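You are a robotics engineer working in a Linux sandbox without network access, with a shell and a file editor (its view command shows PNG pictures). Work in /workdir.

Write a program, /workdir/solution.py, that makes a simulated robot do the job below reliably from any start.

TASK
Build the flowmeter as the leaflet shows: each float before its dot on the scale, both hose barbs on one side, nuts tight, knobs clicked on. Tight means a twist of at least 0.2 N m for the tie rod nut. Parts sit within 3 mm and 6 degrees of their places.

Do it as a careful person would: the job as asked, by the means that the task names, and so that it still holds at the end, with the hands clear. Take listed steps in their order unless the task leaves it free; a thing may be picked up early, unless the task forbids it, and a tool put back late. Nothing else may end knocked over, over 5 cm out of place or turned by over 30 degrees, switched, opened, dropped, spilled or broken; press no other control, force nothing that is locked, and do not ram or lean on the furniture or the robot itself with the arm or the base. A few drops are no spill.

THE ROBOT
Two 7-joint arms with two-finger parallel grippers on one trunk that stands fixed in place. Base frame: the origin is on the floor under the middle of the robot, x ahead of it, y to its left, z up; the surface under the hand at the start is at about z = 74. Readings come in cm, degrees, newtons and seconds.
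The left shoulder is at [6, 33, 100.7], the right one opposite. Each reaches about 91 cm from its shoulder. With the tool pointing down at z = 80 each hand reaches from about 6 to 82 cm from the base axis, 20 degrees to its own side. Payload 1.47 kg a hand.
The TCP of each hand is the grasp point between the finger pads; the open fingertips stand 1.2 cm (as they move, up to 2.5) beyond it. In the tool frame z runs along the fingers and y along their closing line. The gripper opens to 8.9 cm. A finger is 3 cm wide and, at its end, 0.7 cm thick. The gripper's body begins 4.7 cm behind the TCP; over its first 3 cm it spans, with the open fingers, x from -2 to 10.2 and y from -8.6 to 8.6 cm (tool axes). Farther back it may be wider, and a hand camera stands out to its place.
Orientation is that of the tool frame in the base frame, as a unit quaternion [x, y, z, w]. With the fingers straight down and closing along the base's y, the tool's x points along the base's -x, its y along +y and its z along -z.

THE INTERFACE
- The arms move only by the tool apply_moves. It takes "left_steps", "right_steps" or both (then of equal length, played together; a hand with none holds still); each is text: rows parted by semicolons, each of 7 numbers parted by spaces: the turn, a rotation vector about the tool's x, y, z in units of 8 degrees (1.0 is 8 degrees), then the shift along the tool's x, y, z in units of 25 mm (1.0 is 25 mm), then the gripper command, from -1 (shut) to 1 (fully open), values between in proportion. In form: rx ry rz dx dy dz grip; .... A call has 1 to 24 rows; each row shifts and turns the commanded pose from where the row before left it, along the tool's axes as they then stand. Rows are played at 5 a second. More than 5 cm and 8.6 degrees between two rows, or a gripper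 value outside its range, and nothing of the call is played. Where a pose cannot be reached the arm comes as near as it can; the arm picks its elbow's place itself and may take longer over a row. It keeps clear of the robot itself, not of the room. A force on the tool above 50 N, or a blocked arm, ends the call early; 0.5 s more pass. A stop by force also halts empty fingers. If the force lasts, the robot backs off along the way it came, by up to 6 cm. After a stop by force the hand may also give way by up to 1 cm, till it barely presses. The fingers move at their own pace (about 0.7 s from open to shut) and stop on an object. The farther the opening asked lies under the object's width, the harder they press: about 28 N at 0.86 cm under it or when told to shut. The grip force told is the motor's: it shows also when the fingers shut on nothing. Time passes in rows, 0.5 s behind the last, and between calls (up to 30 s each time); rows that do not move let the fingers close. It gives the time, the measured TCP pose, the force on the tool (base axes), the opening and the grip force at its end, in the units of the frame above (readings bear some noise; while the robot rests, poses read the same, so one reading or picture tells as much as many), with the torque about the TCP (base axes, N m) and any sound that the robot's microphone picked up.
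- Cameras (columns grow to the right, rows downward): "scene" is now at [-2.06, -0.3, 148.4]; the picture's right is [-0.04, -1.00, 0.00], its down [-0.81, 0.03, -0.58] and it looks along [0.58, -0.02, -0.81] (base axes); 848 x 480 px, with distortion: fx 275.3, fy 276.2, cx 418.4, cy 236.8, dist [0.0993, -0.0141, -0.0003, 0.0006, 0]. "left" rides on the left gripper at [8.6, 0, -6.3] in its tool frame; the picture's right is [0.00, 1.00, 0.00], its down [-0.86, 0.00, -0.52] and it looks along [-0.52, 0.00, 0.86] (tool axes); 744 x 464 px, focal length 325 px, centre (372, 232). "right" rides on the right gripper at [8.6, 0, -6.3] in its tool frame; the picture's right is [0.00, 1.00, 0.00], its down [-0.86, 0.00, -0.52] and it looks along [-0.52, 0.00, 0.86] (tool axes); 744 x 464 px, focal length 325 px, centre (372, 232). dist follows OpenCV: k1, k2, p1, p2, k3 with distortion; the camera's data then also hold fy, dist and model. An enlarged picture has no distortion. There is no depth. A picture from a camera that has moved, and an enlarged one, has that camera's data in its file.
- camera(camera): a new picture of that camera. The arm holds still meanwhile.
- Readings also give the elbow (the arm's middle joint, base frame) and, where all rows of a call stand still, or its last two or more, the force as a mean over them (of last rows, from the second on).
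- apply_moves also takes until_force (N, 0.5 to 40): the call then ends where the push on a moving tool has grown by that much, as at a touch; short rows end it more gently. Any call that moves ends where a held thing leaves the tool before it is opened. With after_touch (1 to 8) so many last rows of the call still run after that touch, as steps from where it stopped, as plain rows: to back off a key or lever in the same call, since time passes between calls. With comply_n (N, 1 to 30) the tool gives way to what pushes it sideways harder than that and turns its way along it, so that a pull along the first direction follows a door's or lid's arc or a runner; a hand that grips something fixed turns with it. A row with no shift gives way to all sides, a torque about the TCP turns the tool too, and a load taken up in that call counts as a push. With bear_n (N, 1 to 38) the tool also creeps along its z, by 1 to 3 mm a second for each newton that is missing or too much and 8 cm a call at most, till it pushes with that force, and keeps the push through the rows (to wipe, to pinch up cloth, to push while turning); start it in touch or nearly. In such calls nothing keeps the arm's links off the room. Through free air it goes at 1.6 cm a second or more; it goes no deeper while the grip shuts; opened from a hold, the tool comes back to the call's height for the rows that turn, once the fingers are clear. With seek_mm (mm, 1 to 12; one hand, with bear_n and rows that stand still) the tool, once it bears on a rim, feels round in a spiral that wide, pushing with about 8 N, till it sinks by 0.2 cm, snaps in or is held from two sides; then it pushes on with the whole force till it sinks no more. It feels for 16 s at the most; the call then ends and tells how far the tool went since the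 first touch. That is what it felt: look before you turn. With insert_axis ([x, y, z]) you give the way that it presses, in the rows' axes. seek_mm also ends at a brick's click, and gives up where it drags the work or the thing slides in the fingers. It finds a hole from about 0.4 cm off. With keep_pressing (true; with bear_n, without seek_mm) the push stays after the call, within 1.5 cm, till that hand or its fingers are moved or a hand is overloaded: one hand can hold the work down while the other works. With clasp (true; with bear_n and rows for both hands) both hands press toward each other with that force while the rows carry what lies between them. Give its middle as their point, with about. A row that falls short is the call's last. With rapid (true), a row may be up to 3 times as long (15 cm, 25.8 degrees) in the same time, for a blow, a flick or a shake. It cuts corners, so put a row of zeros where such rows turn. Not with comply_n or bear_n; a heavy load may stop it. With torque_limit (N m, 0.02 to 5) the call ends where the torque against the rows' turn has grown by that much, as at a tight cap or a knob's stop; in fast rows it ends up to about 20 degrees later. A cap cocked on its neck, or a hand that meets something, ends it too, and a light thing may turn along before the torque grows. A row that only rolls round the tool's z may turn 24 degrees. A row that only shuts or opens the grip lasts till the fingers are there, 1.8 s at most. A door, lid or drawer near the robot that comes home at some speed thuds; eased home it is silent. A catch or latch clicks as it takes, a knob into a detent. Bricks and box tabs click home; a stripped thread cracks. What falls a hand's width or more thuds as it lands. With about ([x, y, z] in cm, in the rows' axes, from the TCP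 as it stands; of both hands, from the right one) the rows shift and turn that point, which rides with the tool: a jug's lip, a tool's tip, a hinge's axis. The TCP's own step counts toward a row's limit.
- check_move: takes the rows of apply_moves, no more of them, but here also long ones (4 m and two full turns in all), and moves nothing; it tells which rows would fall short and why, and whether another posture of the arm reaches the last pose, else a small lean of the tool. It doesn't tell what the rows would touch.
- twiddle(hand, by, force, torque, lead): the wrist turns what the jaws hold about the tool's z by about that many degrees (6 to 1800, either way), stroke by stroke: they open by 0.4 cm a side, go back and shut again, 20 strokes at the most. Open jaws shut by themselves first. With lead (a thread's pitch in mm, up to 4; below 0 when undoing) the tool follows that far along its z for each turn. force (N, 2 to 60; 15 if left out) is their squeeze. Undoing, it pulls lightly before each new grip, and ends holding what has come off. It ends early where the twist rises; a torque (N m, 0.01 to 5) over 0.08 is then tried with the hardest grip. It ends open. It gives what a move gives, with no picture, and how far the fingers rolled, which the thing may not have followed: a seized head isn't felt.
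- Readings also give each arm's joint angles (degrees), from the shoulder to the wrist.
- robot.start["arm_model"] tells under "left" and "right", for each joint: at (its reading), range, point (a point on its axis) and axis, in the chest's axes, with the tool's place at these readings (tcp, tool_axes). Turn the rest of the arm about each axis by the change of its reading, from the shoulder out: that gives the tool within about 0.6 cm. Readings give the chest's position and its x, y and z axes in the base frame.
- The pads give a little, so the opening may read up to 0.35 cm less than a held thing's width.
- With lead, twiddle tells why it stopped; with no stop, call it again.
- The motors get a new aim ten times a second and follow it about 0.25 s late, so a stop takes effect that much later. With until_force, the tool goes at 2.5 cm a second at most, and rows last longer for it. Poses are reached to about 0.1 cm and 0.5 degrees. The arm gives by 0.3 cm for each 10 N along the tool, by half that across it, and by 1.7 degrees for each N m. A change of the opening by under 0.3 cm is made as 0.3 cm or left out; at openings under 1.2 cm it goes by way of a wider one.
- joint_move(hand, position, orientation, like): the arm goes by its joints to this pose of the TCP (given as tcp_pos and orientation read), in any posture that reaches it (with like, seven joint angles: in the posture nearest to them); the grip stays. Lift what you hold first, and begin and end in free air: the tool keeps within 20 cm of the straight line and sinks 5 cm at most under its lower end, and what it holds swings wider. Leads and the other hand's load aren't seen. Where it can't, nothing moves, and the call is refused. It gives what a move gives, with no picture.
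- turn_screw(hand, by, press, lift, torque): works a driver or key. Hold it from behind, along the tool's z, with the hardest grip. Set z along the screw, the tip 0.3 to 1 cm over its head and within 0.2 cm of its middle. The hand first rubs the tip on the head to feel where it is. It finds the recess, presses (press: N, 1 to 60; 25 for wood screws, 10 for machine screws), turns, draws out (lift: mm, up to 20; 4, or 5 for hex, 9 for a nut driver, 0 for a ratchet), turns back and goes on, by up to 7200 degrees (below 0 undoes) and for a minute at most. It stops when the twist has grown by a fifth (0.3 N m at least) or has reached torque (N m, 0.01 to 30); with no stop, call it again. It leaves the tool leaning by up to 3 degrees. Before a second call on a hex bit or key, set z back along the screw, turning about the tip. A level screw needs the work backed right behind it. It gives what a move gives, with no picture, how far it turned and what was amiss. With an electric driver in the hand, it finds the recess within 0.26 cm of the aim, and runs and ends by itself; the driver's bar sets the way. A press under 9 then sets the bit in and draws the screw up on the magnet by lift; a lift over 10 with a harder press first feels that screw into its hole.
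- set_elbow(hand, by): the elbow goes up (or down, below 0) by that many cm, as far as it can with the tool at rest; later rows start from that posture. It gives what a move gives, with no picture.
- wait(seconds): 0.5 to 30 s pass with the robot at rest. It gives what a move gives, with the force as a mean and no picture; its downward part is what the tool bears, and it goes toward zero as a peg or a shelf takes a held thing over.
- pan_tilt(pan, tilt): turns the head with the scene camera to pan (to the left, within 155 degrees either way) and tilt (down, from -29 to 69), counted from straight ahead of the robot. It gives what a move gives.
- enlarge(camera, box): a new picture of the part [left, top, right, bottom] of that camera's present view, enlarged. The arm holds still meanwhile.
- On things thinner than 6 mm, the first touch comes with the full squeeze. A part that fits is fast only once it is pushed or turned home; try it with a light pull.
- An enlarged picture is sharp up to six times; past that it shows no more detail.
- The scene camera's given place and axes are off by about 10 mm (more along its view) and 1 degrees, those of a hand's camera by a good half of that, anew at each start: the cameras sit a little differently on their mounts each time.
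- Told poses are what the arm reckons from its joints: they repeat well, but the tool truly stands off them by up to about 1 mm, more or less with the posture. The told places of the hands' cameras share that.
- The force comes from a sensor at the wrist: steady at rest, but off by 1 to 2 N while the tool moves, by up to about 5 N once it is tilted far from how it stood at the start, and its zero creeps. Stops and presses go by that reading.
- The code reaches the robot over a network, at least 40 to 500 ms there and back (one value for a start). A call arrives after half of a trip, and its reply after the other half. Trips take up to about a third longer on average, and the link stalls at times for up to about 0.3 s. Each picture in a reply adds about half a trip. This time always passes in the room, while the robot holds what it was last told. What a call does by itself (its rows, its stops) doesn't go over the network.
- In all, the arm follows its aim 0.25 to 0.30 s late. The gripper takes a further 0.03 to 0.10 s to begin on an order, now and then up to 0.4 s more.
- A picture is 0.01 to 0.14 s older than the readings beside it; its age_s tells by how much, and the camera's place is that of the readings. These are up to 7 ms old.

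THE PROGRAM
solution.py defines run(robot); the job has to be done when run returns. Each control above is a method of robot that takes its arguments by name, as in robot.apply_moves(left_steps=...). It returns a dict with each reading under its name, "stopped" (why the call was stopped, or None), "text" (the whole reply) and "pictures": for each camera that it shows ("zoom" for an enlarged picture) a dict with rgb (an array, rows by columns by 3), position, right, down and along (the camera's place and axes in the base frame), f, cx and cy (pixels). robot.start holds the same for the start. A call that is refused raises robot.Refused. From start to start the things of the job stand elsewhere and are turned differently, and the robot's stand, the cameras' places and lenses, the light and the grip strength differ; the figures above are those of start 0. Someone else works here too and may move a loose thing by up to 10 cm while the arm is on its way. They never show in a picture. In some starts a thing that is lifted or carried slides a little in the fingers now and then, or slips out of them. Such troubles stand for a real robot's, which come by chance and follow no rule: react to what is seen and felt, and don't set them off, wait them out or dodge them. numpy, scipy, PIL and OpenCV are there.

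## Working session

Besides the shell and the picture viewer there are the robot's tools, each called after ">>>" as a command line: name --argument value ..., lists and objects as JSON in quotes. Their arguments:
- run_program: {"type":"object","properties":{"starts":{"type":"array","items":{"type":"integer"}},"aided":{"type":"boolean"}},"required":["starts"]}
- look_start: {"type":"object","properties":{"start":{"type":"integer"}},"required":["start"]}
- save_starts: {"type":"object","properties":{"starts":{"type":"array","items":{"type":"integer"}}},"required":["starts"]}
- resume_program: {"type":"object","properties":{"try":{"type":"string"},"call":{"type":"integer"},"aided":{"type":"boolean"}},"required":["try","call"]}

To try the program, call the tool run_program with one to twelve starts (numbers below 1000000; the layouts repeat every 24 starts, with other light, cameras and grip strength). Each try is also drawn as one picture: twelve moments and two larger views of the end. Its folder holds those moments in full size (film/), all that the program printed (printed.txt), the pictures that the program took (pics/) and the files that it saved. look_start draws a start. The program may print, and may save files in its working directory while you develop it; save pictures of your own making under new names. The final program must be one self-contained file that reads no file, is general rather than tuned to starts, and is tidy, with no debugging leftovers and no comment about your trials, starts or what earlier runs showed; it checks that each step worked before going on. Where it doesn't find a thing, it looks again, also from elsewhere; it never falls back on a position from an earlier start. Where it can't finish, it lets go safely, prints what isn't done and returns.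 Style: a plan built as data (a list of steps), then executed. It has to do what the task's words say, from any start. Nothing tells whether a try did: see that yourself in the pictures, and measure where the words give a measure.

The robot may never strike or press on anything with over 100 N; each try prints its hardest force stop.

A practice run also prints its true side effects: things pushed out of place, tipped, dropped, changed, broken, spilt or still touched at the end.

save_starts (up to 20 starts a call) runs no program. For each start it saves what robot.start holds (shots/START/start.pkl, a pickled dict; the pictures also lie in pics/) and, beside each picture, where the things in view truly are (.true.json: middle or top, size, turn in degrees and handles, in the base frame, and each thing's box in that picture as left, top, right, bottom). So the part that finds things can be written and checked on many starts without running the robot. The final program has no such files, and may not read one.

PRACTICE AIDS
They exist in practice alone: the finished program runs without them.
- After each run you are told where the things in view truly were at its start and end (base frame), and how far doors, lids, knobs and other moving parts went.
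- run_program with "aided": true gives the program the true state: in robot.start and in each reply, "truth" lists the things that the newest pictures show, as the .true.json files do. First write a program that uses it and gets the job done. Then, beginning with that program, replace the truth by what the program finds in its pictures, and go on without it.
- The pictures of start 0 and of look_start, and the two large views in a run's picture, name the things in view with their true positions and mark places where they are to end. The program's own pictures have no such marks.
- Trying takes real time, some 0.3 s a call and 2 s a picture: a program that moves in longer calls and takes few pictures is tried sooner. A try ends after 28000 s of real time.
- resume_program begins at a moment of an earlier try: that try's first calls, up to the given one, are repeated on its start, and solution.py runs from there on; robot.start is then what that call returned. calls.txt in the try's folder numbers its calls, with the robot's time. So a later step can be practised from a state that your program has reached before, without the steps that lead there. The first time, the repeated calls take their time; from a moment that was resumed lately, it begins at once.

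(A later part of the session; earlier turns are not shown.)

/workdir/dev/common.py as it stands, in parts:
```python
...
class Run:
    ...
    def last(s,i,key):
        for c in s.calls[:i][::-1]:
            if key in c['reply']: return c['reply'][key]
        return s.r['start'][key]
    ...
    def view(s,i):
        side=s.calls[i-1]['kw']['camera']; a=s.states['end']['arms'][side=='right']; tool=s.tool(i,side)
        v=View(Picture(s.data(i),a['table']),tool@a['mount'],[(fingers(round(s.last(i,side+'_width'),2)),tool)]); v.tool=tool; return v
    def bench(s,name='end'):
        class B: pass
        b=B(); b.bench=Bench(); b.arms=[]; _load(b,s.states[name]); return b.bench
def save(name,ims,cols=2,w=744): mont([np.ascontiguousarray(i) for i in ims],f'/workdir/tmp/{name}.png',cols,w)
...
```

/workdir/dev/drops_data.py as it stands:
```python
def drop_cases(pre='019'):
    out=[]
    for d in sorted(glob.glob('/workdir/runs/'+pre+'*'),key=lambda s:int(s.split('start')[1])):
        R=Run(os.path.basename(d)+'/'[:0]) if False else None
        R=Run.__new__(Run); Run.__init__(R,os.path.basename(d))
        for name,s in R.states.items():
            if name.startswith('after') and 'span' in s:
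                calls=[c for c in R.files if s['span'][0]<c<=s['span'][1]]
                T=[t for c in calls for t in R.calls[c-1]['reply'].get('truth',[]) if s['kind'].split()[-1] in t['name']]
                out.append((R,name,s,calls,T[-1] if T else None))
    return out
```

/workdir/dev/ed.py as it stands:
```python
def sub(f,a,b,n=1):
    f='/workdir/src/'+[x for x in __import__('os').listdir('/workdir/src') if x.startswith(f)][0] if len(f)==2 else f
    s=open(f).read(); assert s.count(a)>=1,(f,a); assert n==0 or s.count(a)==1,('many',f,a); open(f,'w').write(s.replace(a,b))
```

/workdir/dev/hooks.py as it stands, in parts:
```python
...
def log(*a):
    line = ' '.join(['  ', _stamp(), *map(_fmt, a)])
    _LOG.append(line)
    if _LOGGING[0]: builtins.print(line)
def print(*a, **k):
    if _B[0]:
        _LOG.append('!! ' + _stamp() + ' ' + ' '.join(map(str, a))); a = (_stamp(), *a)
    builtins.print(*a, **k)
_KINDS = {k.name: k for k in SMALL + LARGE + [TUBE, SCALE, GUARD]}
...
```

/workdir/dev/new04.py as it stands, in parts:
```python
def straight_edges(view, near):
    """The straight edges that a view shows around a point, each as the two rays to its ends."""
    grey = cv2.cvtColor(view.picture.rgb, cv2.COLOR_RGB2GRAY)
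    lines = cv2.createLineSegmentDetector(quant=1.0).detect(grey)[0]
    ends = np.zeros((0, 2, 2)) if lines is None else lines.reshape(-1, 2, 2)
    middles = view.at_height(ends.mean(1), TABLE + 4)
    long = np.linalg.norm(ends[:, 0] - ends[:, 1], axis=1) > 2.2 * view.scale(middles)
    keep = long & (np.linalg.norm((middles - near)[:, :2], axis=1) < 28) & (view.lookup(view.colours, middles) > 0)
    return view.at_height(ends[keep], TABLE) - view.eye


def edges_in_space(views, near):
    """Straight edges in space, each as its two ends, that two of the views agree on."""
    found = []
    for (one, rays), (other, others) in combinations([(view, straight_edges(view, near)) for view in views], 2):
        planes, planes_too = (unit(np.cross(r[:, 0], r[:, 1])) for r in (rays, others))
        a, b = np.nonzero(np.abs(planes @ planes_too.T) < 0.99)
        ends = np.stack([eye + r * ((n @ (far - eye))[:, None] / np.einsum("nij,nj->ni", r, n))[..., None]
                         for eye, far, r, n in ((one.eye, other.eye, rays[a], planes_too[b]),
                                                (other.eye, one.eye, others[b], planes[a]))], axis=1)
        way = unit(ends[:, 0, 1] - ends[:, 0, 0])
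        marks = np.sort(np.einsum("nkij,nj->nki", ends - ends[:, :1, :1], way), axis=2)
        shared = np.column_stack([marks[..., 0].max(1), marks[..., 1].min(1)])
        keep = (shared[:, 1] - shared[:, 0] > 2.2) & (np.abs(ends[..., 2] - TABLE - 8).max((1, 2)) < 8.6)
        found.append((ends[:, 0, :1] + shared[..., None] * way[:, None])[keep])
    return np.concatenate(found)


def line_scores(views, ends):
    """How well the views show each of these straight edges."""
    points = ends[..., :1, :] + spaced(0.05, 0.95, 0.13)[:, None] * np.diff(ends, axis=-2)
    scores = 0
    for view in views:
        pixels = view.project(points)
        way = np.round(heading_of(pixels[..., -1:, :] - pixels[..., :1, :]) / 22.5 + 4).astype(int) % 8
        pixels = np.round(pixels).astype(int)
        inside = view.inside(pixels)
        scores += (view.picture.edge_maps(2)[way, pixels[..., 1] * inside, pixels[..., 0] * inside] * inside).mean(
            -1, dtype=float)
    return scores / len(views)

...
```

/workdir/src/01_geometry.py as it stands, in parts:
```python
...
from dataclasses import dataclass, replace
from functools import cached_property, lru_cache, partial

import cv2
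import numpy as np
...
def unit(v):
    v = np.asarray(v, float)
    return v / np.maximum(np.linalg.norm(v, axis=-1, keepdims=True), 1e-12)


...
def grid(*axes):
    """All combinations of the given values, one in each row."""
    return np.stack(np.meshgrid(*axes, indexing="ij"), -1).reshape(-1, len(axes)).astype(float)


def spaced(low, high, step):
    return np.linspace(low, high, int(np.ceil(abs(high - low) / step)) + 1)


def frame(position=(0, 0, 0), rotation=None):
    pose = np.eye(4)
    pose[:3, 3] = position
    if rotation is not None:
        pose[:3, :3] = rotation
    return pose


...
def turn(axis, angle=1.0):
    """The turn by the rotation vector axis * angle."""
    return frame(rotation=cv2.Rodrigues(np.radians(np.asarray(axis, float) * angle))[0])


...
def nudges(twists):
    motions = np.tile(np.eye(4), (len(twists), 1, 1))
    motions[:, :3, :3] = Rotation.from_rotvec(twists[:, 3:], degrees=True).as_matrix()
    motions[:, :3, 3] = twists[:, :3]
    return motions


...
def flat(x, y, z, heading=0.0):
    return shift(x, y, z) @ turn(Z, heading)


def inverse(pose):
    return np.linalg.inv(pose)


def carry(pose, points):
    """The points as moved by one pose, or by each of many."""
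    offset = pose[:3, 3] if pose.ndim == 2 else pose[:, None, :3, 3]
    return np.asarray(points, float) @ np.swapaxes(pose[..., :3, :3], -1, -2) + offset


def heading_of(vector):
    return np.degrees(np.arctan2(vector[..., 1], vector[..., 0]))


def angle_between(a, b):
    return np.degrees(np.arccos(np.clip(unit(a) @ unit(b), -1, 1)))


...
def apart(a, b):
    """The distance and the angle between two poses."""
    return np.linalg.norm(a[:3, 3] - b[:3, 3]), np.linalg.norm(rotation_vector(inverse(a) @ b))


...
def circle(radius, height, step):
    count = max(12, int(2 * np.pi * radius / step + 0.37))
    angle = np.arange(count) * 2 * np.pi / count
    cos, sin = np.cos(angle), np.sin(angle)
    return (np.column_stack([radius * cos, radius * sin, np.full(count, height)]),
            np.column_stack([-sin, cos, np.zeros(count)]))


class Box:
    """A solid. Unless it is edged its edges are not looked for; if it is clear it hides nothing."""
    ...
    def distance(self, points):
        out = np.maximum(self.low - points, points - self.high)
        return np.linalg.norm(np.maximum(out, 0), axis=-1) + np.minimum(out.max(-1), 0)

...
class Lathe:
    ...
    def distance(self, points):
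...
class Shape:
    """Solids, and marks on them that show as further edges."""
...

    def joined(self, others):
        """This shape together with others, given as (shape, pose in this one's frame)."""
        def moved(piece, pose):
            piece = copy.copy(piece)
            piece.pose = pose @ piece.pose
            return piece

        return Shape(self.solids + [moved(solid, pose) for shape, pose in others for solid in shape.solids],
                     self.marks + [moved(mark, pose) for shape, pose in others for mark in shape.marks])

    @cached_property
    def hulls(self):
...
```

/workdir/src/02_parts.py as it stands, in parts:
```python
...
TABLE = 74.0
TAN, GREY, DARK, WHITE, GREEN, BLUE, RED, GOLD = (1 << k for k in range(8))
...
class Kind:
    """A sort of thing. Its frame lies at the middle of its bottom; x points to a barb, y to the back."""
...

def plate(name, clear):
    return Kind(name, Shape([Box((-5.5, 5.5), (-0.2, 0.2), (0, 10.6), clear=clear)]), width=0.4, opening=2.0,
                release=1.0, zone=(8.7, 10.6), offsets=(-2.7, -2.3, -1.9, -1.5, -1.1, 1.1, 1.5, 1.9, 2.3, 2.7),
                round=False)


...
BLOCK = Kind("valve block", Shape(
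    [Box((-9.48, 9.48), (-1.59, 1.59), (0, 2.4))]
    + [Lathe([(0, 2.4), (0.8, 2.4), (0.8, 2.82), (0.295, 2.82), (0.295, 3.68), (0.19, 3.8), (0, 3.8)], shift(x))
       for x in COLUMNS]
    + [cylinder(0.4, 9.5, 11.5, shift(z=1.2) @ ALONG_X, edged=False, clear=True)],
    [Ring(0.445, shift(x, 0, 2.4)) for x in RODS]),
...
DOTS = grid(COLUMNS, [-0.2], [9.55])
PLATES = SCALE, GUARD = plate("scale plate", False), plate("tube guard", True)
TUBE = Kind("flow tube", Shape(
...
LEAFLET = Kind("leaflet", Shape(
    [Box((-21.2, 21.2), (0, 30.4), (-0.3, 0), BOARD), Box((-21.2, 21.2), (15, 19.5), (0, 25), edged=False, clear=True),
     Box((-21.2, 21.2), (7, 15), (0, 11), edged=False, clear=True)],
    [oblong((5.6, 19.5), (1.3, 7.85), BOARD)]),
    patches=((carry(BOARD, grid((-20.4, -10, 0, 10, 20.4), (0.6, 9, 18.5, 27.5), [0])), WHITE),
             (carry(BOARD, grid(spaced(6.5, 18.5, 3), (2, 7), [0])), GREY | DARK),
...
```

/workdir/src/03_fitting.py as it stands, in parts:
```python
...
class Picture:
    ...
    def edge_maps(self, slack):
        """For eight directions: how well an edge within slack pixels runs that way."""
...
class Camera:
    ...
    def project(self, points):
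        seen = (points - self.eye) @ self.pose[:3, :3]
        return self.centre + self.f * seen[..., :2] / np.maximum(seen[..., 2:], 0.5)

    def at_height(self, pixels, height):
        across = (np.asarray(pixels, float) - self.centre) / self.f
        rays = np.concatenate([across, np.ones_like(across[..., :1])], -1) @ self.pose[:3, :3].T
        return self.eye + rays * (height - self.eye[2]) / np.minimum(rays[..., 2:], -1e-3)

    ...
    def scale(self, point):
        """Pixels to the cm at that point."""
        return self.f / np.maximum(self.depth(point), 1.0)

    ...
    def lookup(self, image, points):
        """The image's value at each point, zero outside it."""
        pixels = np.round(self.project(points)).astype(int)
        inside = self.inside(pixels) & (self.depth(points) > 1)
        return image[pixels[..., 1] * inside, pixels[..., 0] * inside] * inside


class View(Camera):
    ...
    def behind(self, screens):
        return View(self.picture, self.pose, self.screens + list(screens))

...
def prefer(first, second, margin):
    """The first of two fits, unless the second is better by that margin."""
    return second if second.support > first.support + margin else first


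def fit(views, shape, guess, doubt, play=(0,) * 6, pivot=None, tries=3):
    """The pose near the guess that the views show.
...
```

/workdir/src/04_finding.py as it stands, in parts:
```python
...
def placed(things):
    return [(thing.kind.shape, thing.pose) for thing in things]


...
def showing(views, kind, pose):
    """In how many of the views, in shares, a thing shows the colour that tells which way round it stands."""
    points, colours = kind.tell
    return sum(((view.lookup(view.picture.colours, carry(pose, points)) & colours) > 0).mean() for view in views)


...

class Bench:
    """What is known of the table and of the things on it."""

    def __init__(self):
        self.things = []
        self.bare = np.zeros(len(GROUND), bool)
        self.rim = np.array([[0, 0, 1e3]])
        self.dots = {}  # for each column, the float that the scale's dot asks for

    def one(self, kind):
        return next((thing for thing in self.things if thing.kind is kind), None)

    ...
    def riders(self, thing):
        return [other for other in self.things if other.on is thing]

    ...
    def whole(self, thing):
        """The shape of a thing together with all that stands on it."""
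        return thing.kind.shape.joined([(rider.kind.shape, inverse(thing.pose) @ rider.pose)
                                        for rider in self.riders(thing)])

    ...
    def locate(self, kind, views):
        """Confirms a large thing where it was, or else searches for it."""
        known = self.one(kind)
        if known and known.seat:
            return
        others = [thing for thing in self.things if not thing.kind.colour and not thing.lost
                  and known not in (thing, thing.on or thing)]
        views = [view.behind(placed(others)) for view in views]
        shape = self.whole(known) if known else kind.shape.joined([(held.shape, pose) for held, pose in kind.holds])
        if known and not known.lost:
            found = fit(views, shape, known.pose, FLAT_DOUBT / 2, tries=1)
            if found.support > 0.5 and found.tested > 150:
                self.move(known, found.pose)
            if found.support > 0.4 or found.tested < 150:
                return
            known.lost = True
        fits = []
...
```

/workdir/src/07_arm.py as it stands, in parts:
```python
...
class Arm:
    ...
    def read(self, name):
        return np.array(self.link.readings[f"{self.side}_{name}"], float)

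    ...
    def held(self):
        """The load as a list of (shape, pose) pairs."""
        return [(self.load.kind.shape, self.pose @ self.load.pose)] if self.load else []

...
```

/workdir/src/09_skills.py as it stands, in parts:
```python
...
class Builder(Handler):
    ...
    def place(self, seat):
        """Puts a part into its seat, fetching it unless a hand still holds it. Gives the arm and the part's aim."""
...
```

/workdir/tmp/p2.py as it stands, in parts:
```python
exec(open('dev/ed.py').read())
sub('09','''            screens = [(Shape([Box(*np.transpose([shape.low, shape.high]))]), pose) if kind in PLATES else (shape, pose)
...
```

View /workdir/tmp/a.png

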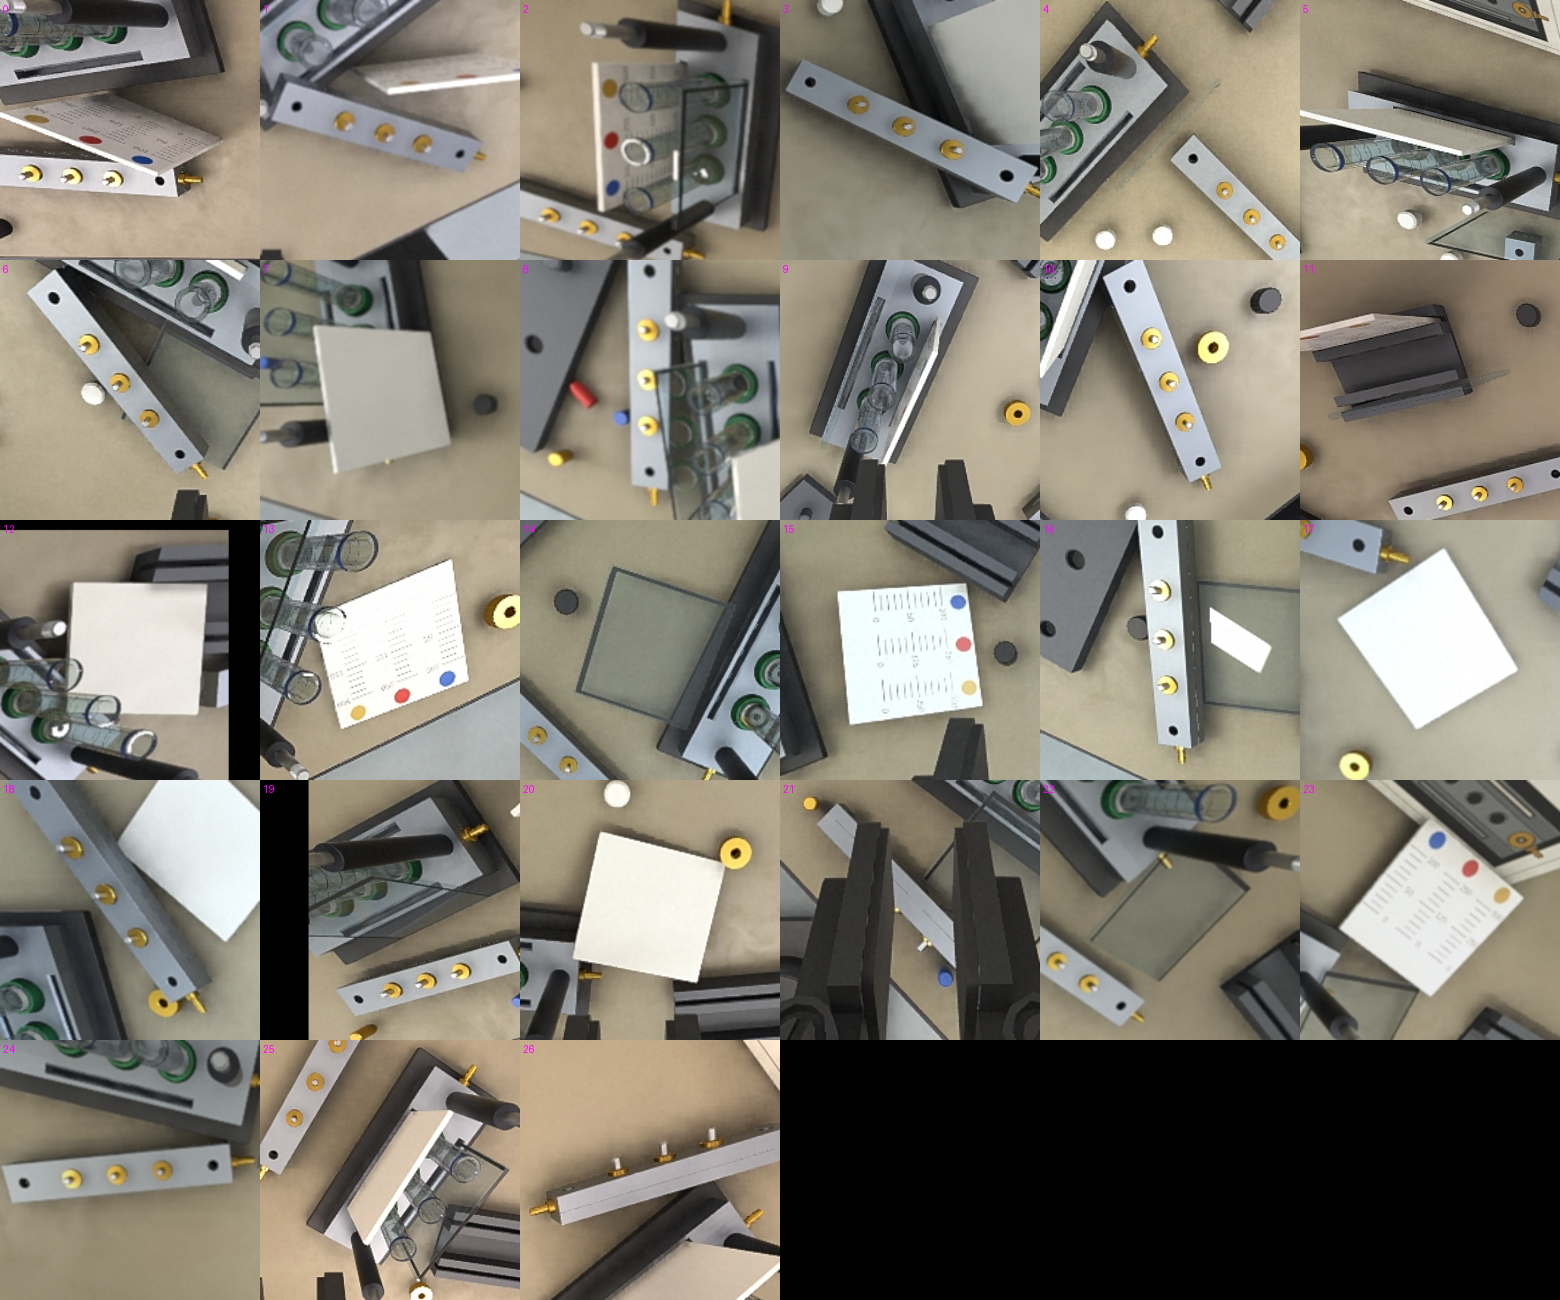

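```bash
cd /workdir; cat > dev/t16.py <<'E'
exec(open('/workdir/dev/fake.py').read()); exec(open('/workdir/dev/drops_data.py').read())
from itertools import combinations
exec(open('/workdir/dev/new04.py').read())
C=drop_cases(); ims=[]
for k in map(int,sys.argv[1:]):
    R,name,s,calls,T=C[k]; print(T); c=np.array(T['centre'])
    for x in calls[:4]:
        v=R.view(x); im=v.picture.rgb.copy()
        for r in straight_edges(v,s['near']):
            a,b=v.project(v.eye+r).astype(int); cv2.line(im,tuple(map(int,a)),tuple(map(int,b)),(255,0,0),1)
        cv2.circle(im,tuple(map(int,v.project(c))),4,(0,255,0),-1); ims.append(im)
save('a',ims,4,480)
E
python dev/t16.py 7 19 18 4 22
```

```text
{'name': 'scale plate', 'centre': [53.8, 1.0, 80.2], 'size': [11.0, 0.4, 10.6], 'yaw': -150.0, 'tilt': 22, 'foot_top_z': [75.2, 85.2]}
{'name': 'tube guard', 'centre': [46.2, -41.6, 80.2], 'size': [11.0, 0.4, 10.6], 'yaw': -127.0, 'tilt': 21, 'foot_top_z': [75.2, 85.3]}
{'name': 'valve block', 'centre': [44.4, -14.7, 76.1], 'size': [21.0, 3.2, 3.8], 'yaw': -169.0, 'tilt': 8, 'foot_top_z': [74.0, 78.2]}
{'name': 'tube guard', 'centre': [47.5, -5.4, 79.3], 'size': [11.0, 0.4, 10.6], 'yaw': -90.0, 'tilt': 0, 'foot_top_z': [74.0, 84.6]}
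{'name': 'tube guard', 'centre': [50.5, -26.2, 76.1], 'size': [11.0, 0.4, 10.6], 'yaw': -75.0, 'tilt': 86, 'foot_top_z': [74.0, 78.2]}
```

View /workdir/tmp/a.png

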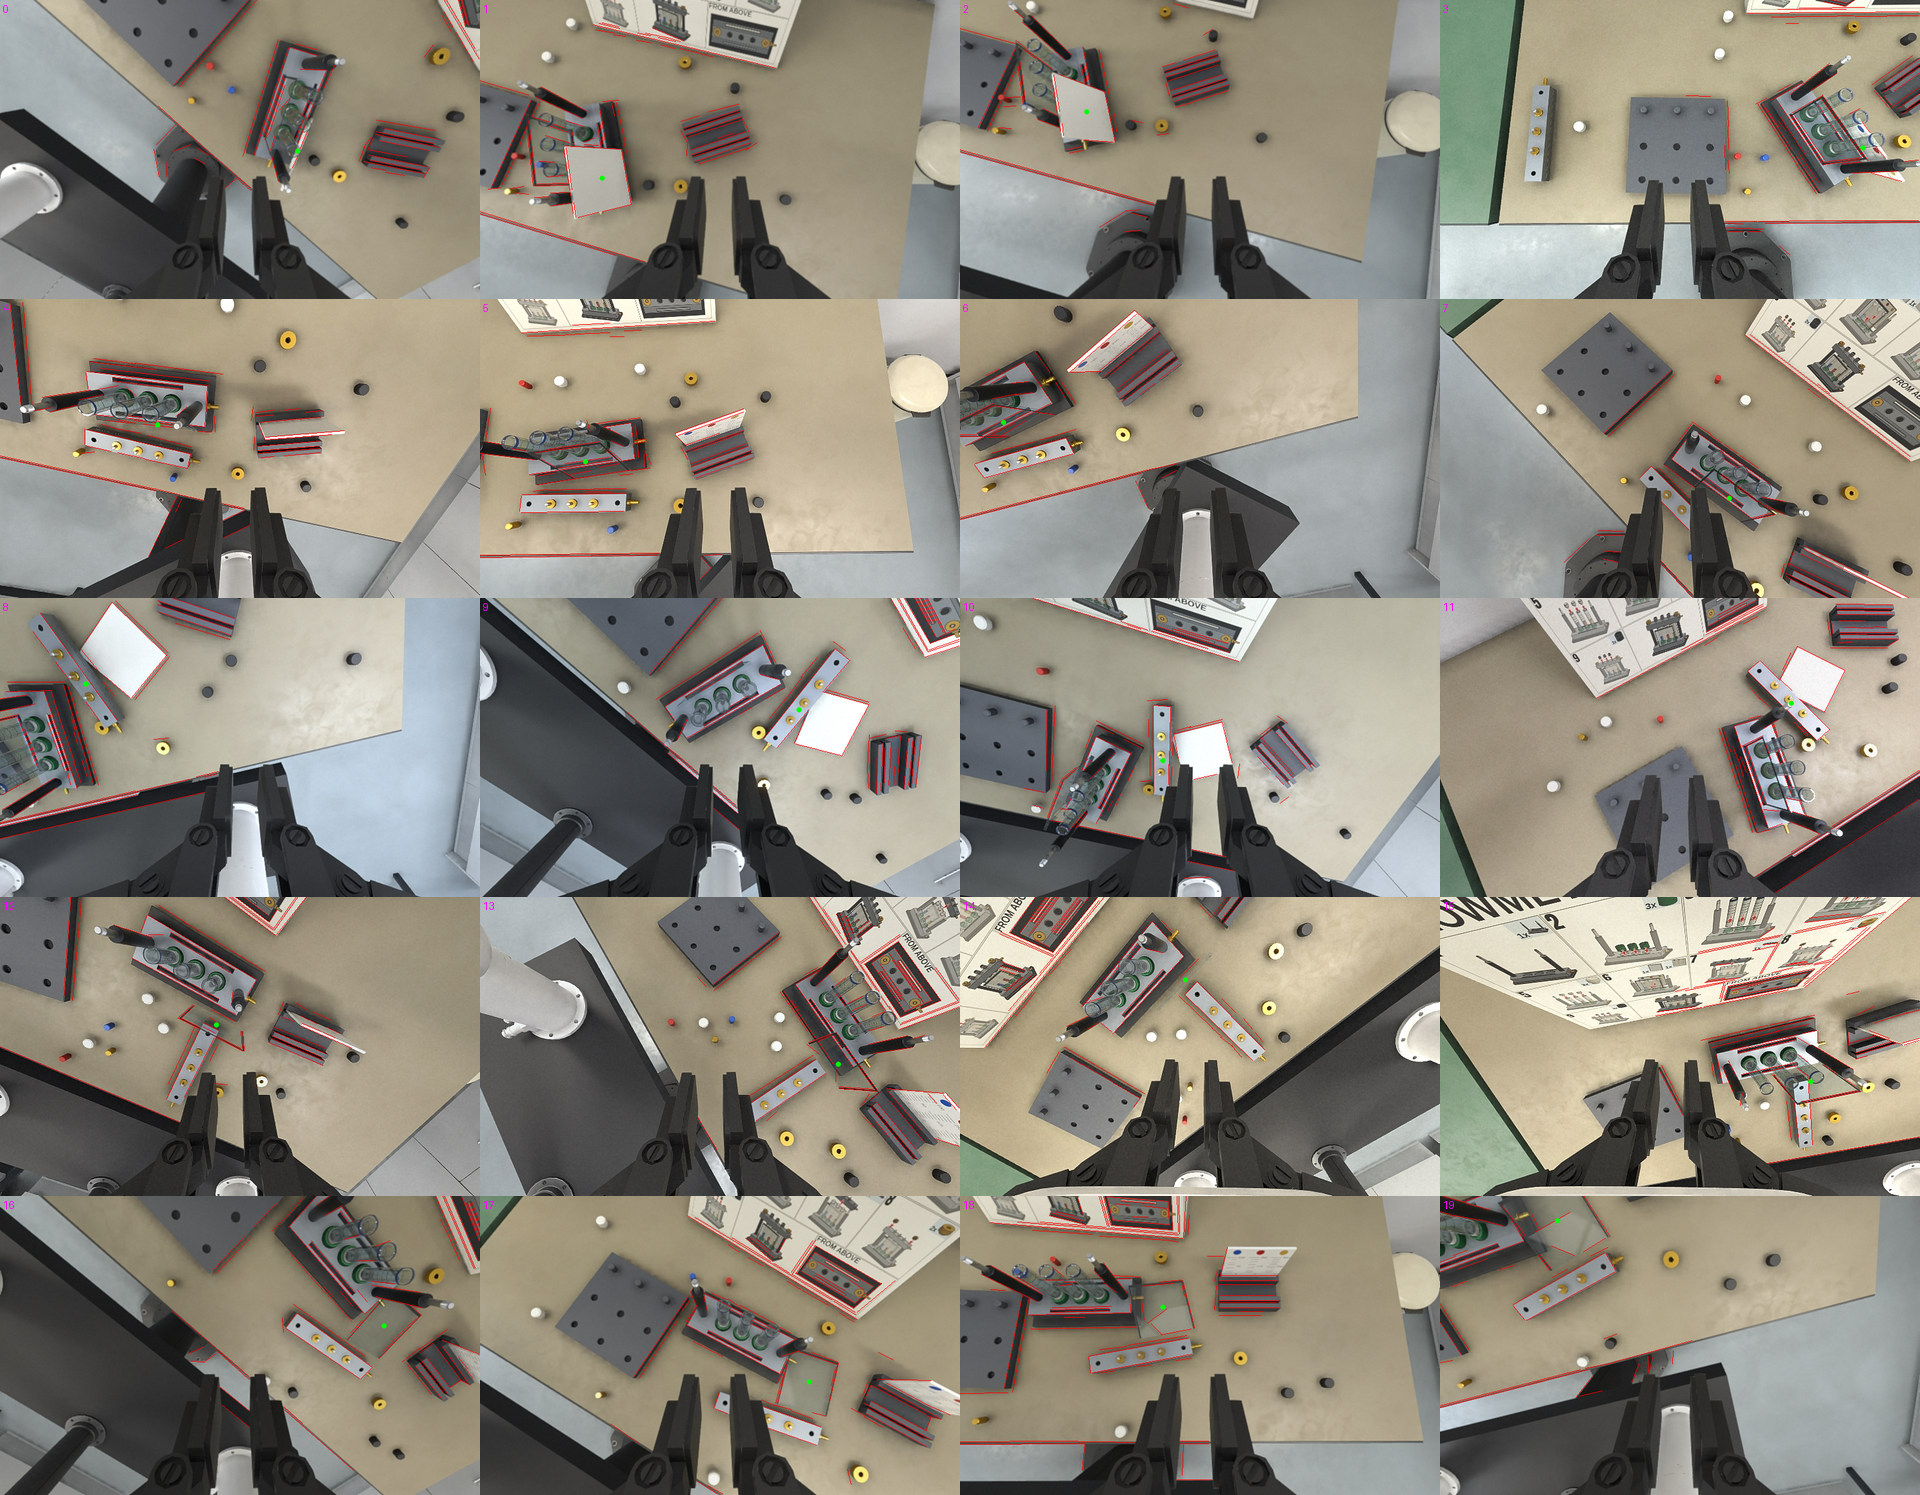

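```bash
cd /workdir; cat > tmp/e.py <<'E'
exec(open('dev/ed.py').read())
sub('01','from functools import cached_property, lru_cache, partial\n','from functools import cached_property, lru_cache, partial\nfrom itertools import combinations\n')
sub('02','''def plate(name, clear):
    return Kind(name, Shape([Box((-5.5, 5.5), (-0.2, 0.2), (0, 10.6), clear=clear)]), width=0.4, opening=2.0,
                release=1.0, zone=(8.7, 10.6), offsets=(-2.7, -2.3, -1.9, -1.5, -1.1, 1.1, 1.5, 1.9, 2.3, 2.7),
                round=False)
''','''def plate_kind(name, clear, tell=()):
    return Kind(name, Shape([Box((-5.5, 5.5), (-0.2, 0.2), (0, 10.6), clear=clear)]), tell=tell, width=0.4, opening=2.0,
                release=1.0, zone=(8.7, 10.6), offsets=(-2.7, -2.3, -1.9, -1.5, -1.1, 1.1, 1.5, 1.9, 2.3, 2.7),
                round=False)
''')
sub('02','''PLATES = SCALE, GUARD = plate("scale plate", False), plate("tube guard", True)''',
'''PLATES = SCALE, GUARD = plate_kind("scale plate", False, (DOTS, BLUE | RED | GOLD)), plate_kind("tube guard", True)''')
sub('04','''class Bench:
''','''def straight_edges(view, near):
    """The straight edges that a view shows around a point, each as the rays to its two ends."""
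    lines = cv2.createLineSegmentDetector(quant=1.0).detect(cv2.cvtColor(view.picture.rgb, cv2.COLOR_RGB2GRAY))[0]
    ends = np.zeros((0, 2, 2)) if lines is None else lines.reshape(-1, 2, 2)
    middles = view.at_height(ends.mean(1), TABLE + 4)
    keep = ((np.linalg.norm(ends[:, 0] - ends[:, 1], axis=1) > 2.2 * view.scale(middles))
            & (np.linalg.norm((middles - near)[:, :2], axis=1) < 25) & (view.lookup(view.colours, middles) > 0))
    return view.at_height(ends[keep], TABLE) - view.eye


def edges_in_space(views, near):
    """The straight edges that two of the views agree on, each as its two ends."""
    def meeting(eye, rays, other_eye, normals):
        return eye + rays * ((normals @ (other_eye - eye))[:, None] / np.einsum("nij,nj->ni", rays, normals))[..., None]

    found = []
    for (eye, rays), (other_eye, others) in combinations([(view.eye, straight_edges(view, near)) for view in views], 2):
        normals, other_normals = (unit(np.cross(pairs[:, 0], pairs[:, 1])) for pairs in (rays, others))
        a, b = np.nonzero(np.abs(normals @ other_normals.T) < 0.99)
        ends = np.stack([meeting(eye, rays[a], other_eye, other_normals[b]),
                         meeting(other_eye, others[b], eye, normals[a])], axis=1)
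        way = unit(ends[:, 0, 1] - ends[:, 0, 0])
        marks = np.sort(np.einsum("nkij,nj->nki", ends - ends[:, :1, :1], way), axis=2)
        shared = np.column_stack([marks[..., 0].max(1), marks[..., 1].min(1)])
        keep = (shared[:, 1] - shared[:, 0] > 2.2) & (np.abs(ends[..., 2] - TABLE - 9).max((1, 2)) < 9.6)
        found.append((ends[:, 0, :1] + shared[..., None] * way[:, None])[keep])
    return np.concatenate(found)


def line_scores(views, ends):
    """How well the views show each of these straight edges."""
    points, scores = ends[..., :1, :] + spaced(0.05, 0.95, 0.13)[:, None] * np.diff(ends, axis=-2), []
    for view in views:
        pixels = view.project(points)
        way = np.round(heading_of(pixels[..., -1:, :] - pixels[..., :1, :]) / 22.5 + 4).astype(int) % 8
        pixels = np.round(pixels).astype(int)
        inside = view.inside(pixels)
        strength = view.picture.edge_maps(2)[way, pixels[..., 1] * inside, pixels[..., 0] * inside]
        scores.append((strength * inside).mean(-1, dtype=float))
    return np.mean(scores, axis=0)


def tumbled_poses(views, kind, near, known):
    """Poses near a point that lay an edge of a plate or block along an edge in the views, the likeliest first."""
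    box, edges, scored = kind.shape.solids[0], edges_in_space(views, near), []
    corners = grid(*zip(box.low, box.high))
    outline = np.array([corners[[a, a | bit]] for a in range(8) for bit in (1, 2, 4) if not a & bit])
    outline = outline[np.linalg.norm(outline[:, 0] - outline[:, 1], axis=1) > 1].reshape(-1, 3)
    edges = edges[known.distance(edges).max(1) > 0.6]
    lengths = np.linalg.norm(edges[:, 0] - edges[:, 1], axis=1)
    for index in np.argsort(-line_scores(views, edges) ** 3 * lengths)[:80]:
        way, spare = edges[index, 1] - edges[index, 0], abs(box.high[0] - lengths[index] / 2) + 0.3
        along = flat(*edges[index].mean(0), heading_of(way)) @ turn(Y, angle_between(way, Z) - 90)
        poses = along @ nudges(grid(spaced(-spare, spare, 0.4), [0], [0], range(-180, 180, 4), [0], [0]))
        poses = np.concatenate([poses @ turn(Z, flip) @ frame(-box.low * (0, 1, 1)) for flip in (0, 180)])
        poses = poses[carry(poses, corners)[..., 2].min(1) > TABLE - 0.7]
        if len(poses):
            scores = line_scores(views, carry(poses, outline).reshape(len(poses), -1, 2, 3)).mean(1)
            scores -= 0.005 * np.linalg.norm((carry(poses, [kind.shape.middle])[:, 0] - near)[:, :2], axis=1)
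            scored.append((scores.max(), poses[np.argmax(scores)]))
    poses, middles = [], [np.zeros(3)]
    for _, pose in sorted(scored, key=lambda entry: -entry[0]):
        cloud = carry(pose, kind.shape.cloud)
        gap = min(known.distance(cloud).min(), cloud[:, 2].min() - TABLE)
        if abs(gap) < 1 and np.linalg.norm(middles - cloud.mean(0), axis=1).min() > 0.8:
            poses.append(pose)
            middles.append(cloud.mean(0))
    return poses


def variants(kind, pose):
    """The poses that put the box of a plate or block in much the same place."""
    box = kind.shape.solids[0]
    middle, size = (box.low + box.high) / 2, box.high - box.low
    return [pose @ frame(middle, rotation) @ frame(-middle) for rotation in Rotation.create_group("O").as_matrix()
            if np.abs(np.abs(rotation) @ size - size).max() < 1]


def fit_tumbled(views, kind, last, others):
    """The pose of a plate or block that may lie any way near its last pose, among other things. None if none shows.

    Of poses that look alike, the one counts that the thing has come to by the shortest way.
    """
    def refined(guess):
        return fit(clear, kind.shape, guess, (0.3, 0.3, 0.3, 3, 2, 2), tries=1)

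    def likelihood(found):
        facing = [view for view in views if kind.tell and carry(inverse(found.pose), view.eye)[1] < -3 or kind is BLOCK]
        shown = showing(facing, kind, found.pose) - 0.2 * len(facing) if facing else 0
        return found.support + 0.2 * shown - np.dot(apart(last, found.pose), (0.002, 0.0005))

    near, clear = carry(last, kind.shape.middle), [view.behind(others) for view in views]
    guesses = tumbled_poses(views, kind, near, cylinder_shape.joined(others))[:6]
    if not guesses:
        return None
    fits = [max(map(refined, variants(kind, guess)[::1]), key=likelihood) for guess in guesses[:0]] + list(map(refined, guesses))
    log("tumbled", *[(round(float(f.support), 2), f.tested, carry(f.pose, kind.shape.middle)) for f in fits])  # DEV
    best = max(fits, key=lambda found: found.merit)
    return max(map(refined, variants(kind, best.pose)), key=likelihood)


class Bench:
''')
sub('04','cylinder_shape.joined(others)','joined(others)')
sub('04','fits = [max(map(refined, variants(kind, guess)[::1]), key=likelihood) for guess in guesses[:0]] + list(map(refined, guesses))','fits = list(map(refined, guesses))')
sub('01','''    def joined(self, others):
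        """This shape together with others, given as (shape, pose in this one's frame)."""
        def moved(piece, pose):
            piece = copy.copy(piece)
            piece.pose = pose @ piece.pose
            return piece

        return Shape(self.solids + [moved(solid, pose) for shape, pose in others for solid in shape.solids],
                     self.marks + [moved(mark, pose) for shape, pose in others for mark in shape.marks])

''','')
s=open('src/01_geometry.py').read().rstrip('\n')+'''


def joined(pairs):
    """One shape made of several, given as (shape, pose) pairs."""
    def moved(piece, pose):
        piece = copy.copy(piece)
        piece.pose = pose @ piece.pose
        return piece

    return Shape([moved(solid, pose) for shape, pose in pairs for solid in shape.solids],
                 [moved(mark, pose) for shape, pose in pairs for mark in shape.marks])
'''
open('src/01_geometry.py','w').write(s)
sub('04','''        return thing.kind.shape.joined([(rider.kind.shape, inverse(thing.pose) @ rider.pose)
                                        for rider in self.riders(thing)])''','''        return joined([(shape, inverse(thing.pose) @ pose) for shape, pose in placed([thing, *self.riders(thing)])])''')
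sub('04','''        shape = self.whole(known) if known else kind.shape.joined([(held.shape, pose) for held, pose in kind.holds])''',
'''        full = [(kind.shape, np.eye(4))] + [(held.shape, pose) for held, pose in kind.holds]
        shape = self.whole(known) if known else joined(full)''')
E
python tmp/e.py; grep -n "joined" src/* dev/*.py | cut -c1-150
cat > dev/t13.py <<'E'
exec(open('/workdir/dev/fake.py').read()); exec(open('/workdir/dev/drops_data.py').read())
C=drop_cases(); ims=[]; NV=int(sys.argv[1]); sel=list(map(int,sys.argv[2:]))
for k,(R,name,s,calls,T) in enumerate(C):
    if sel and k not in sel: continue
    B=R.bench(name); kind=_KINDS[s['kind']]; t0=time.time()
    V=[R.view(c) for c in calls[:NV]]; near=s['near']
    things=B.near(near*(1,1,0)+TABLE*Z)
    V=[v.behind(placed([B.one(LEAFLET)])) for v in V]
    f=fit_tumbled(V,kind,s['last'],placed(things))
    c=np.array(T['centre']); mid=lambda p:carry(p,kind.shape.middle+(kind is BLOCK)*X*0)
    if not f: print(k,'none'); continue
    print(k,s['kind'],'%.1fs'%(time.time()-t0),'err %.1f sup %.2f/%d'%(np.linalg.norm(mid(f.pose)-c),f.support,f.tested),'tilt %d/%.0f yaw %d/%.0f'%(T['tilt'],angle_between(f.pose[:3,2],Z),T['yaw'],heading_of(f.pose[:3,0])),'|',' '.join(re.findall(r'\((0\.\d+, \d+)',_LOG[-1])),flush=True)
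E
python dev/t13.py 4 $(seq 0 13) > tmp/o1 & python dev/t13.py 4 $(seq 14 26) > tmp/o2; wait; cat tmp/o1 tmp/o2
```

```text
src/01_geometry.py:264:def joined(pairs):
src/04_finding.py:300:    guesses = tumbled_poses(views, kind, near, joined(others))[:6]
src/04_finding.py:346:        return joined([(shape, inverse(thing.pose) @ pose) for shape, pose in placed([thing, *self.riders(thing)])])
src/04_finding.py:393:        shape = self.whole(known) if known else joined(full)
dev/t13.py:10:    known=Shape(B.one(BASE).kind.shape.solids[:0]+[Box((0,1),(0,1),(0,1))]).joined(placed(things))
0 scale plate 5.4s err 0.3 sup 0.71/464 tilt 0/0 yaw 66/67 | 0.7, 464 0.38, 334 0.35, 463 0.35, 409 0.37, 368 0.38, 472
1 valve block 14.4s err 1.5 sup 0.82/464 tilt 14/166 yaw -138/-138 | 0.8, 465 0.82, 463 0.39, 537 0.33, 1248 0.34, 1278 0.38, 466
2 scale plate 5.0s err 0.5 sup 0.61/327 tilt 0/5 yaw -1/-1 | 0.61, 327 0.46, 340 0.53, 371 0.53, 406 0.34, 333 0.42, 334
3 valve block 13.3s err 0.6 sup 0.39/1034 tilt 16/53 yaw -121/-123 | 0.39, 1112 0.55, 378 0.35, 906 0.37, 402 0.33, 808 0.33, 776
4 tube guard 5.2s err 0.4 sup 0.63/557 tilt 0/90 yaw -90/65 | 0.63, 556 0.43, 670 0.46, 598 0.44, 651 0.47, 674 0.49, 640
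5 scale plate 5.2s err 0.3 sup 0.82/393 tilt 0/0 yaw -90/-90 | 0.82, 393 0.6, 460 0.65, 417 0.76, 435 0.65, 440 0.6, 532
6 valve block 14.9s err 0.1 sup 0.79/1220 tilt 8/10 yaw -117/-117 | 0.63, 408 0.7, 435 0.66, 1173 0.51, 449 0.56, 444 0.55, 370
7 scale plate 5.4s err 0.4 sup 0.62/357 tilt 22/90 yaw -150/120 | 0.62, 368 0.5, 435 0.44, 415 0.46, 377 0.53, 269 0.38, 272
8 valve block 14.3s err 0.2 sup 0.54/1206 tilt 0/14 yaw -159/-159 | 0.59, 407 0.49, 448 0.48, 444 0.46, 658 0.36, 720 0.42, 489
9 scale plate 5.3s err 0.1 sup 0.83/381 tilt 9/9 yaw 113/113 | 0.84, 381 0.57, 454 0.66, 334 0.53, 465 0.54, 453 0.47, 445
10 valve block 15.8s err 0.0 sup 0.75/1228 tilt 5/5 yaw 162/162 | 0.77, 445 0.79, 436 0.35, 910 0.57, 512 0.53, 715 0.51, 811
11 tube guard 4.9s err 0.5 sup 0.76/432 tilt 0/91 yaw -93/34 | 0.66, 423 0.66, 273 0.37, 554 0.34, 570 0.47, 574 0.41, 546
12 scale plate 5.3s err 0.2 sup 0.88/422 tilt 72/73 yaw -106/-106 | 0.88, 422 0.43, 394 0.47, 393 0.44, 381 0.43, 433 0.39, 370
13 scale plate 5.5s err 0.1 sup 0.83/399 tilt 90/90 yaw 83/84 | 0.82, 399 0.38, 460 0.61, 386 0.61, 394 0.33, 391 0.35, 477
14 tube guard 5.6s err 0.8 sup 0.75/424 tilt 97/94 yaw -152/118 | 0.63, 459 0.67, 435 0.56, 516 0.49, 575 0.45, 602 0.4, 558
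15 scale plate 4.0s err 0.0 sup 0.74/366 tilt 105/105 yaw -171/-171 | 0.72, 365 0.61, 304 0.63, 291 0.42, 396 0.48, 449 0.51, 422
16 valve block 12.6s err 0.1 sup 0.65/1136 tilt 9/9 yaw -155/-156 | 0.65, 1141 0.45, 203 0.38, 1043 0.24, 818 0.36, 861 0.39, 695
17 scale plate 4.1s err 0.2 sup 0.73/354 tilt 90/89 yaw -149/-149 | 0.73, 352 0.51, 362 0.5, 219 0.34, 257 0.43, 369 0.35, 432
18 valve block 14.6s err 0.7 sup 0.49/1228 tilt 8/7 yaw -169/-171 | 0.4, 390 0.55, 440 0.4, 888 0.42, 600 0.27, 1184 0.15, 899
19 tube guard 6.4s err 0.2 sup 0.75/430 tilt 21/88 yaw -127/147 | 0.74, 435 0.51, 341 0.66, 628 0.66, 611 0.44, 468 0.46, 494
20 scale plate 5.0s err 0.2 sup 0.80/405 tilt 75/75 yaw -136/-136 | 0.79, 406 0.74, 394 0.53, 346 0.47, 399 0.46, 434 0.52, 353
21 valve block 13.6s err 0.2 sup 0.84/647 tilt 90/90 yaw -135/-135 | 0.7, 959 0.84, 649 0.63, 481 0.49, 421 0.52, 451 0.67, 389
22 tube guard 6.1s err 0.9 sup 0.61/546 tilt 86/106 yaw -75/-167 | 0.57, 318 0.61, 556 0.41, 472 0.27, 422 0.38, 556 0.62, 528
23 scale plate 5.3s err 0.2 sup 0.69/427 tilt 90/90 yaw -95/-95 | 0.69, 427 0.46, 332 0.43, 385 0.41, 345 0.64, 308 0.51, 435
24 valve block 13.5s err 0.1 sup 0.76/1073 tilt 0/0 yaw -70/-70 | 0.82, 433 0.84, 405 0.46, 390 0.43, 505 0.59, 335 0.49, 416
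25 scale plate 4.7s err 0.1 sup 0.90/336 tilt 8/7 yaw -1/-1 | 0.79, 327 0.55, 421 0.5, 340 0.58, 392 0.62, 371 0.53, 372
26 valve block 19.8s err 0.2 sup 0.72/719 tilt 90/90 yaw 152/152 | 0.7, 721 0.38, 950 0.46, 815 0.39, 579 0.44, 769 0.3, 950
```

```bash
cd /workdir; cat > tmp/e.py <<'E'
exec(open('dev/ed.py').read())
sub('04','''    def refined(guess):
        return fit(clear, kind.shape, guess, (0.3, 0.3, 0.3, 3, 2, 2), tries=1)
''','''    def refined(guess, tries=1):
        return fit(clear, kind.shape, guess, (0.3, 0.3, 0.3, 3, 2, 2), tries=tries)
''')
sub('04','''        return found.support + 0.2 * shown - np.dot(apart(last, found.pose), (0.002, 0.0005))
''','''        swung = angle_between(found.pose[:3, 0], last[:3, 0])
        return found.support + 0.2 * shown - 0.002 * swung - np.dot(apart(last, found.pose), (0.002, 0.0005))
''')
sub('04','''    return max(map(refined, variants(kind, best.pose)), key=likelihood)
''','''    for _ in range(2):
        best = max(map(refined, variants(kind, refined(best.pose, 4).pose)), key=likelihood)
    return prefer(best, refined(best.pose, 4), 0)
''')
E
python tmp/e.py; sed -i "s/,'|',/,'swung %.0f'%wrap(T['yaw']-heading_of(s['last'][:3,0])),'|',/" dev/t13.py
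python dev/t13.py 4 $(seq 0 13) > tmp/o1 & python dev/t13.py 4 $(seq 14 26) > tmp/o2; wait; cat tmp/o1 tmp/o2
```

```text
0 scale plate 7.7s err 0.3 sup 0.71/464 tilt 0/0 yaw 66/67 swung -18 | 0.7, 464 0.38, 334 0.35, 463 0.35, 409 0.37, 368 0.38, 472
1 valve block 19.2s err 1.5 sup 0.82/464 tilt 14/166 yaw -138/-138 swung 31 | 0.8, 465 0.82, 463 0.39, 537 0.33, 1248 0.34, 1278 0.38, 466
2 scale plate 7.0s err 0.5 sup 0.61/328 tilt 0/5 yaw -1/-1 swung -0 | 0.61, 327 0.46, 340 0.53, 371 0.53, 406 0.34, 333 0.42, 334
3 valve block 18.9s err 0.2 sup 0.57/1136 tilt 16/37 yaw -121/-122 swung -107 | 0.39, 1112 0.55, 378 0.35, 906 0.37, 402 0.33, 808 0.33, 776
4 tube guard 7.7s err 0.3 sup 0.56/561 tilt 0/1 yaw -90/-90 swung 0 | 0.63, 556 0.43, 670 0.46, 598 0.44, 651 0.47, 674 0.49, 640
5 scale plate 7.4s err 0.3 sup 0.82/393 tilt 0/1 yaw -90/-90 swung 0 | 0.82, 393 0.6, 460 0.65, 417 0.76, 435 0.65, 440 0.6, 532
6 valve block 20.1s err 1.4 sup 0.88/440 tilt 8/172 yaw -117/-117 swung -24 | 0.63, 408 0.7, 435 0.66, 1173 0.51, 449 0.56, 444 0.55, 370
7 scale plate 8.0s err 0.5 sup 0.62/369 tilt 22/23 yaw -150/-151 swung 0 | 0.62, 368 0.5, 435 0.44, 415 0.46, 377 0.53, 269 0.38, 272
8 valve block 19.9s err 0.2 sup 0.55/1198 tilt 0/13 yaw -159/-159 swung -9 | 0.59, 407 0.49, 448 0.48, 444 0.46, 658 0.36, 720 0.42, 489
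9 scale plate 7.4s err 0.1 sup 0.83/381 tilt 9/9 yaw 113/113 swung 0 | 0.84, 381 0.57, 454 0.66, 334 0.53, 465 0.54, 453 0.47, 445
10 valve block 19.6s err 0.0 sup 0.75/1226 tilt 5/5 yaw 162/162 swung 24 | 0.77, 445 0.79, 436 0.35, 910 0.57, 512 0.53, 715 0.51, 811
11 tube guard 5.7s err 0.5 sup 0.63/432 tilt 0/0 yaw -93/-94 swung -0 | 0.66, 423 0.66, 273 0.37, 554 0.34, 570 0.47, 574 0.41, 546
12 scale plate 6.5s err 0.2 sup 0.88/422 tilt 72/73 yaw -106/-106 swung 32 | 0.88, 422 0.43, 394 0.47, 393 0.44, 381 0.43, 433 0.39, 370
13 scale plate 6.9s err 0.1 sup 0.83/399 tilt 90/90 yaw 83/84 swung -16 | 0.82, 399 0.38, 460 0.61, 386 0.61, 394 0.33, 391 0.35, 477
14 tube guard 7.9s err 0.6 sup 0.65/385 tilt 97/93 yaw -152/-152 swung 6 | 0.63, 459 0.67, 435 0.56, 516 0.49, 575 0.45, 602 0.4, 558
15 scale plate 5.7s err 0.1 sup 0.74/362 tilt 105/105 yaw -171/-171 swung -13 | 0.72, 365 0.61, 304 0.63, 291 0.42, 396 0.48, 449 0.51, 422
16 valve block 16.5s err 0.1 sup 0.65/1135 tilt 9/9 yaw -155/-156 swung 3 | 0.65, 1141 0.45, 203 0.38, 1043 0.24, 818 0.36, 861 0.39, 695
17 scale plate 5.6s err 0.2 sup 0.73/355 tilt 90/89 yaw -149/-149 swung 17 | 0.73, 352 0.51, 362 0.5, 219 0.34, 257 0.43, 369 0.35, 432
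18 valve block 18.4s err 0.5 sup 0.54/1204 tilt 8/9 yaw -169/-169 swung 13 | 0.4, 390 0.55, 440 0.4, 888 0.42, 600 0.27, 1184 0.15, 899
19 tube guard 9.1s err 0.1 sup 0.73/467 tilt 21/18 yaw -127/-128 swung -0 | 0.74, 435 0.51, 341 0.66, 628 0.66, 611 0.44, 468 0.46, 494
20 scale plate 7.4s err 0.2 sup 0.79/405 tilt 75/75 yaw -136/-136 swung -8 | 0.79, 406 0.74, 394 0.53, 346 0.47, 399 0.46, 434 0.52, 353
21 valve block 17.8s err 0.2 sup 0.84/647 tilt 90/90 yaw -135/-135 swung 0 | 0.7, 959 0.84, 649 0.63, 481 0.49, 421 0.52, 451 0.67, 389
22 tube guard 9.2s err 0.7 sup 0.52/544 tilt 86/85 yaw -75/-75 swung 16 | 0.57, 318 0.61, 556 0.41, 472 0.27, 422 0.38, 556 0.62, 528
23 scale plate 7.6s err 0.2 sup 0.69/427 tilt 90/90 yaw -95/-95 swung -3 | 0.69, 427 0.46, 332 0.43, 385 0.41, 345 0.64, 308 0.51, 435
24 valve block 17.9s err 0.1 sup 0.76/1073 tilt 0/0 yaw -70/-70 swung 18 | 0.82, 433 0.84, 405 0.46, 390 0.43, 505 0.59, 335 0.49, 416
25 scale plate 6.3s err 0.1 sup 0.90/334 tilt 8/7 yaw -1/-1 swung -0 | 0.79, 327 0.55, 421 0.5, 340 0.58, 392 0.62, 371 0.53, 372
26 valve block 21.8s err 0.2 sup 0.72/726 tilt 90/89 yaw 152/152 swung 66 | 0.7, 721 0.38, 950 0.46, 815 0.39, 579 0.44, 769 0.3, 950
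```

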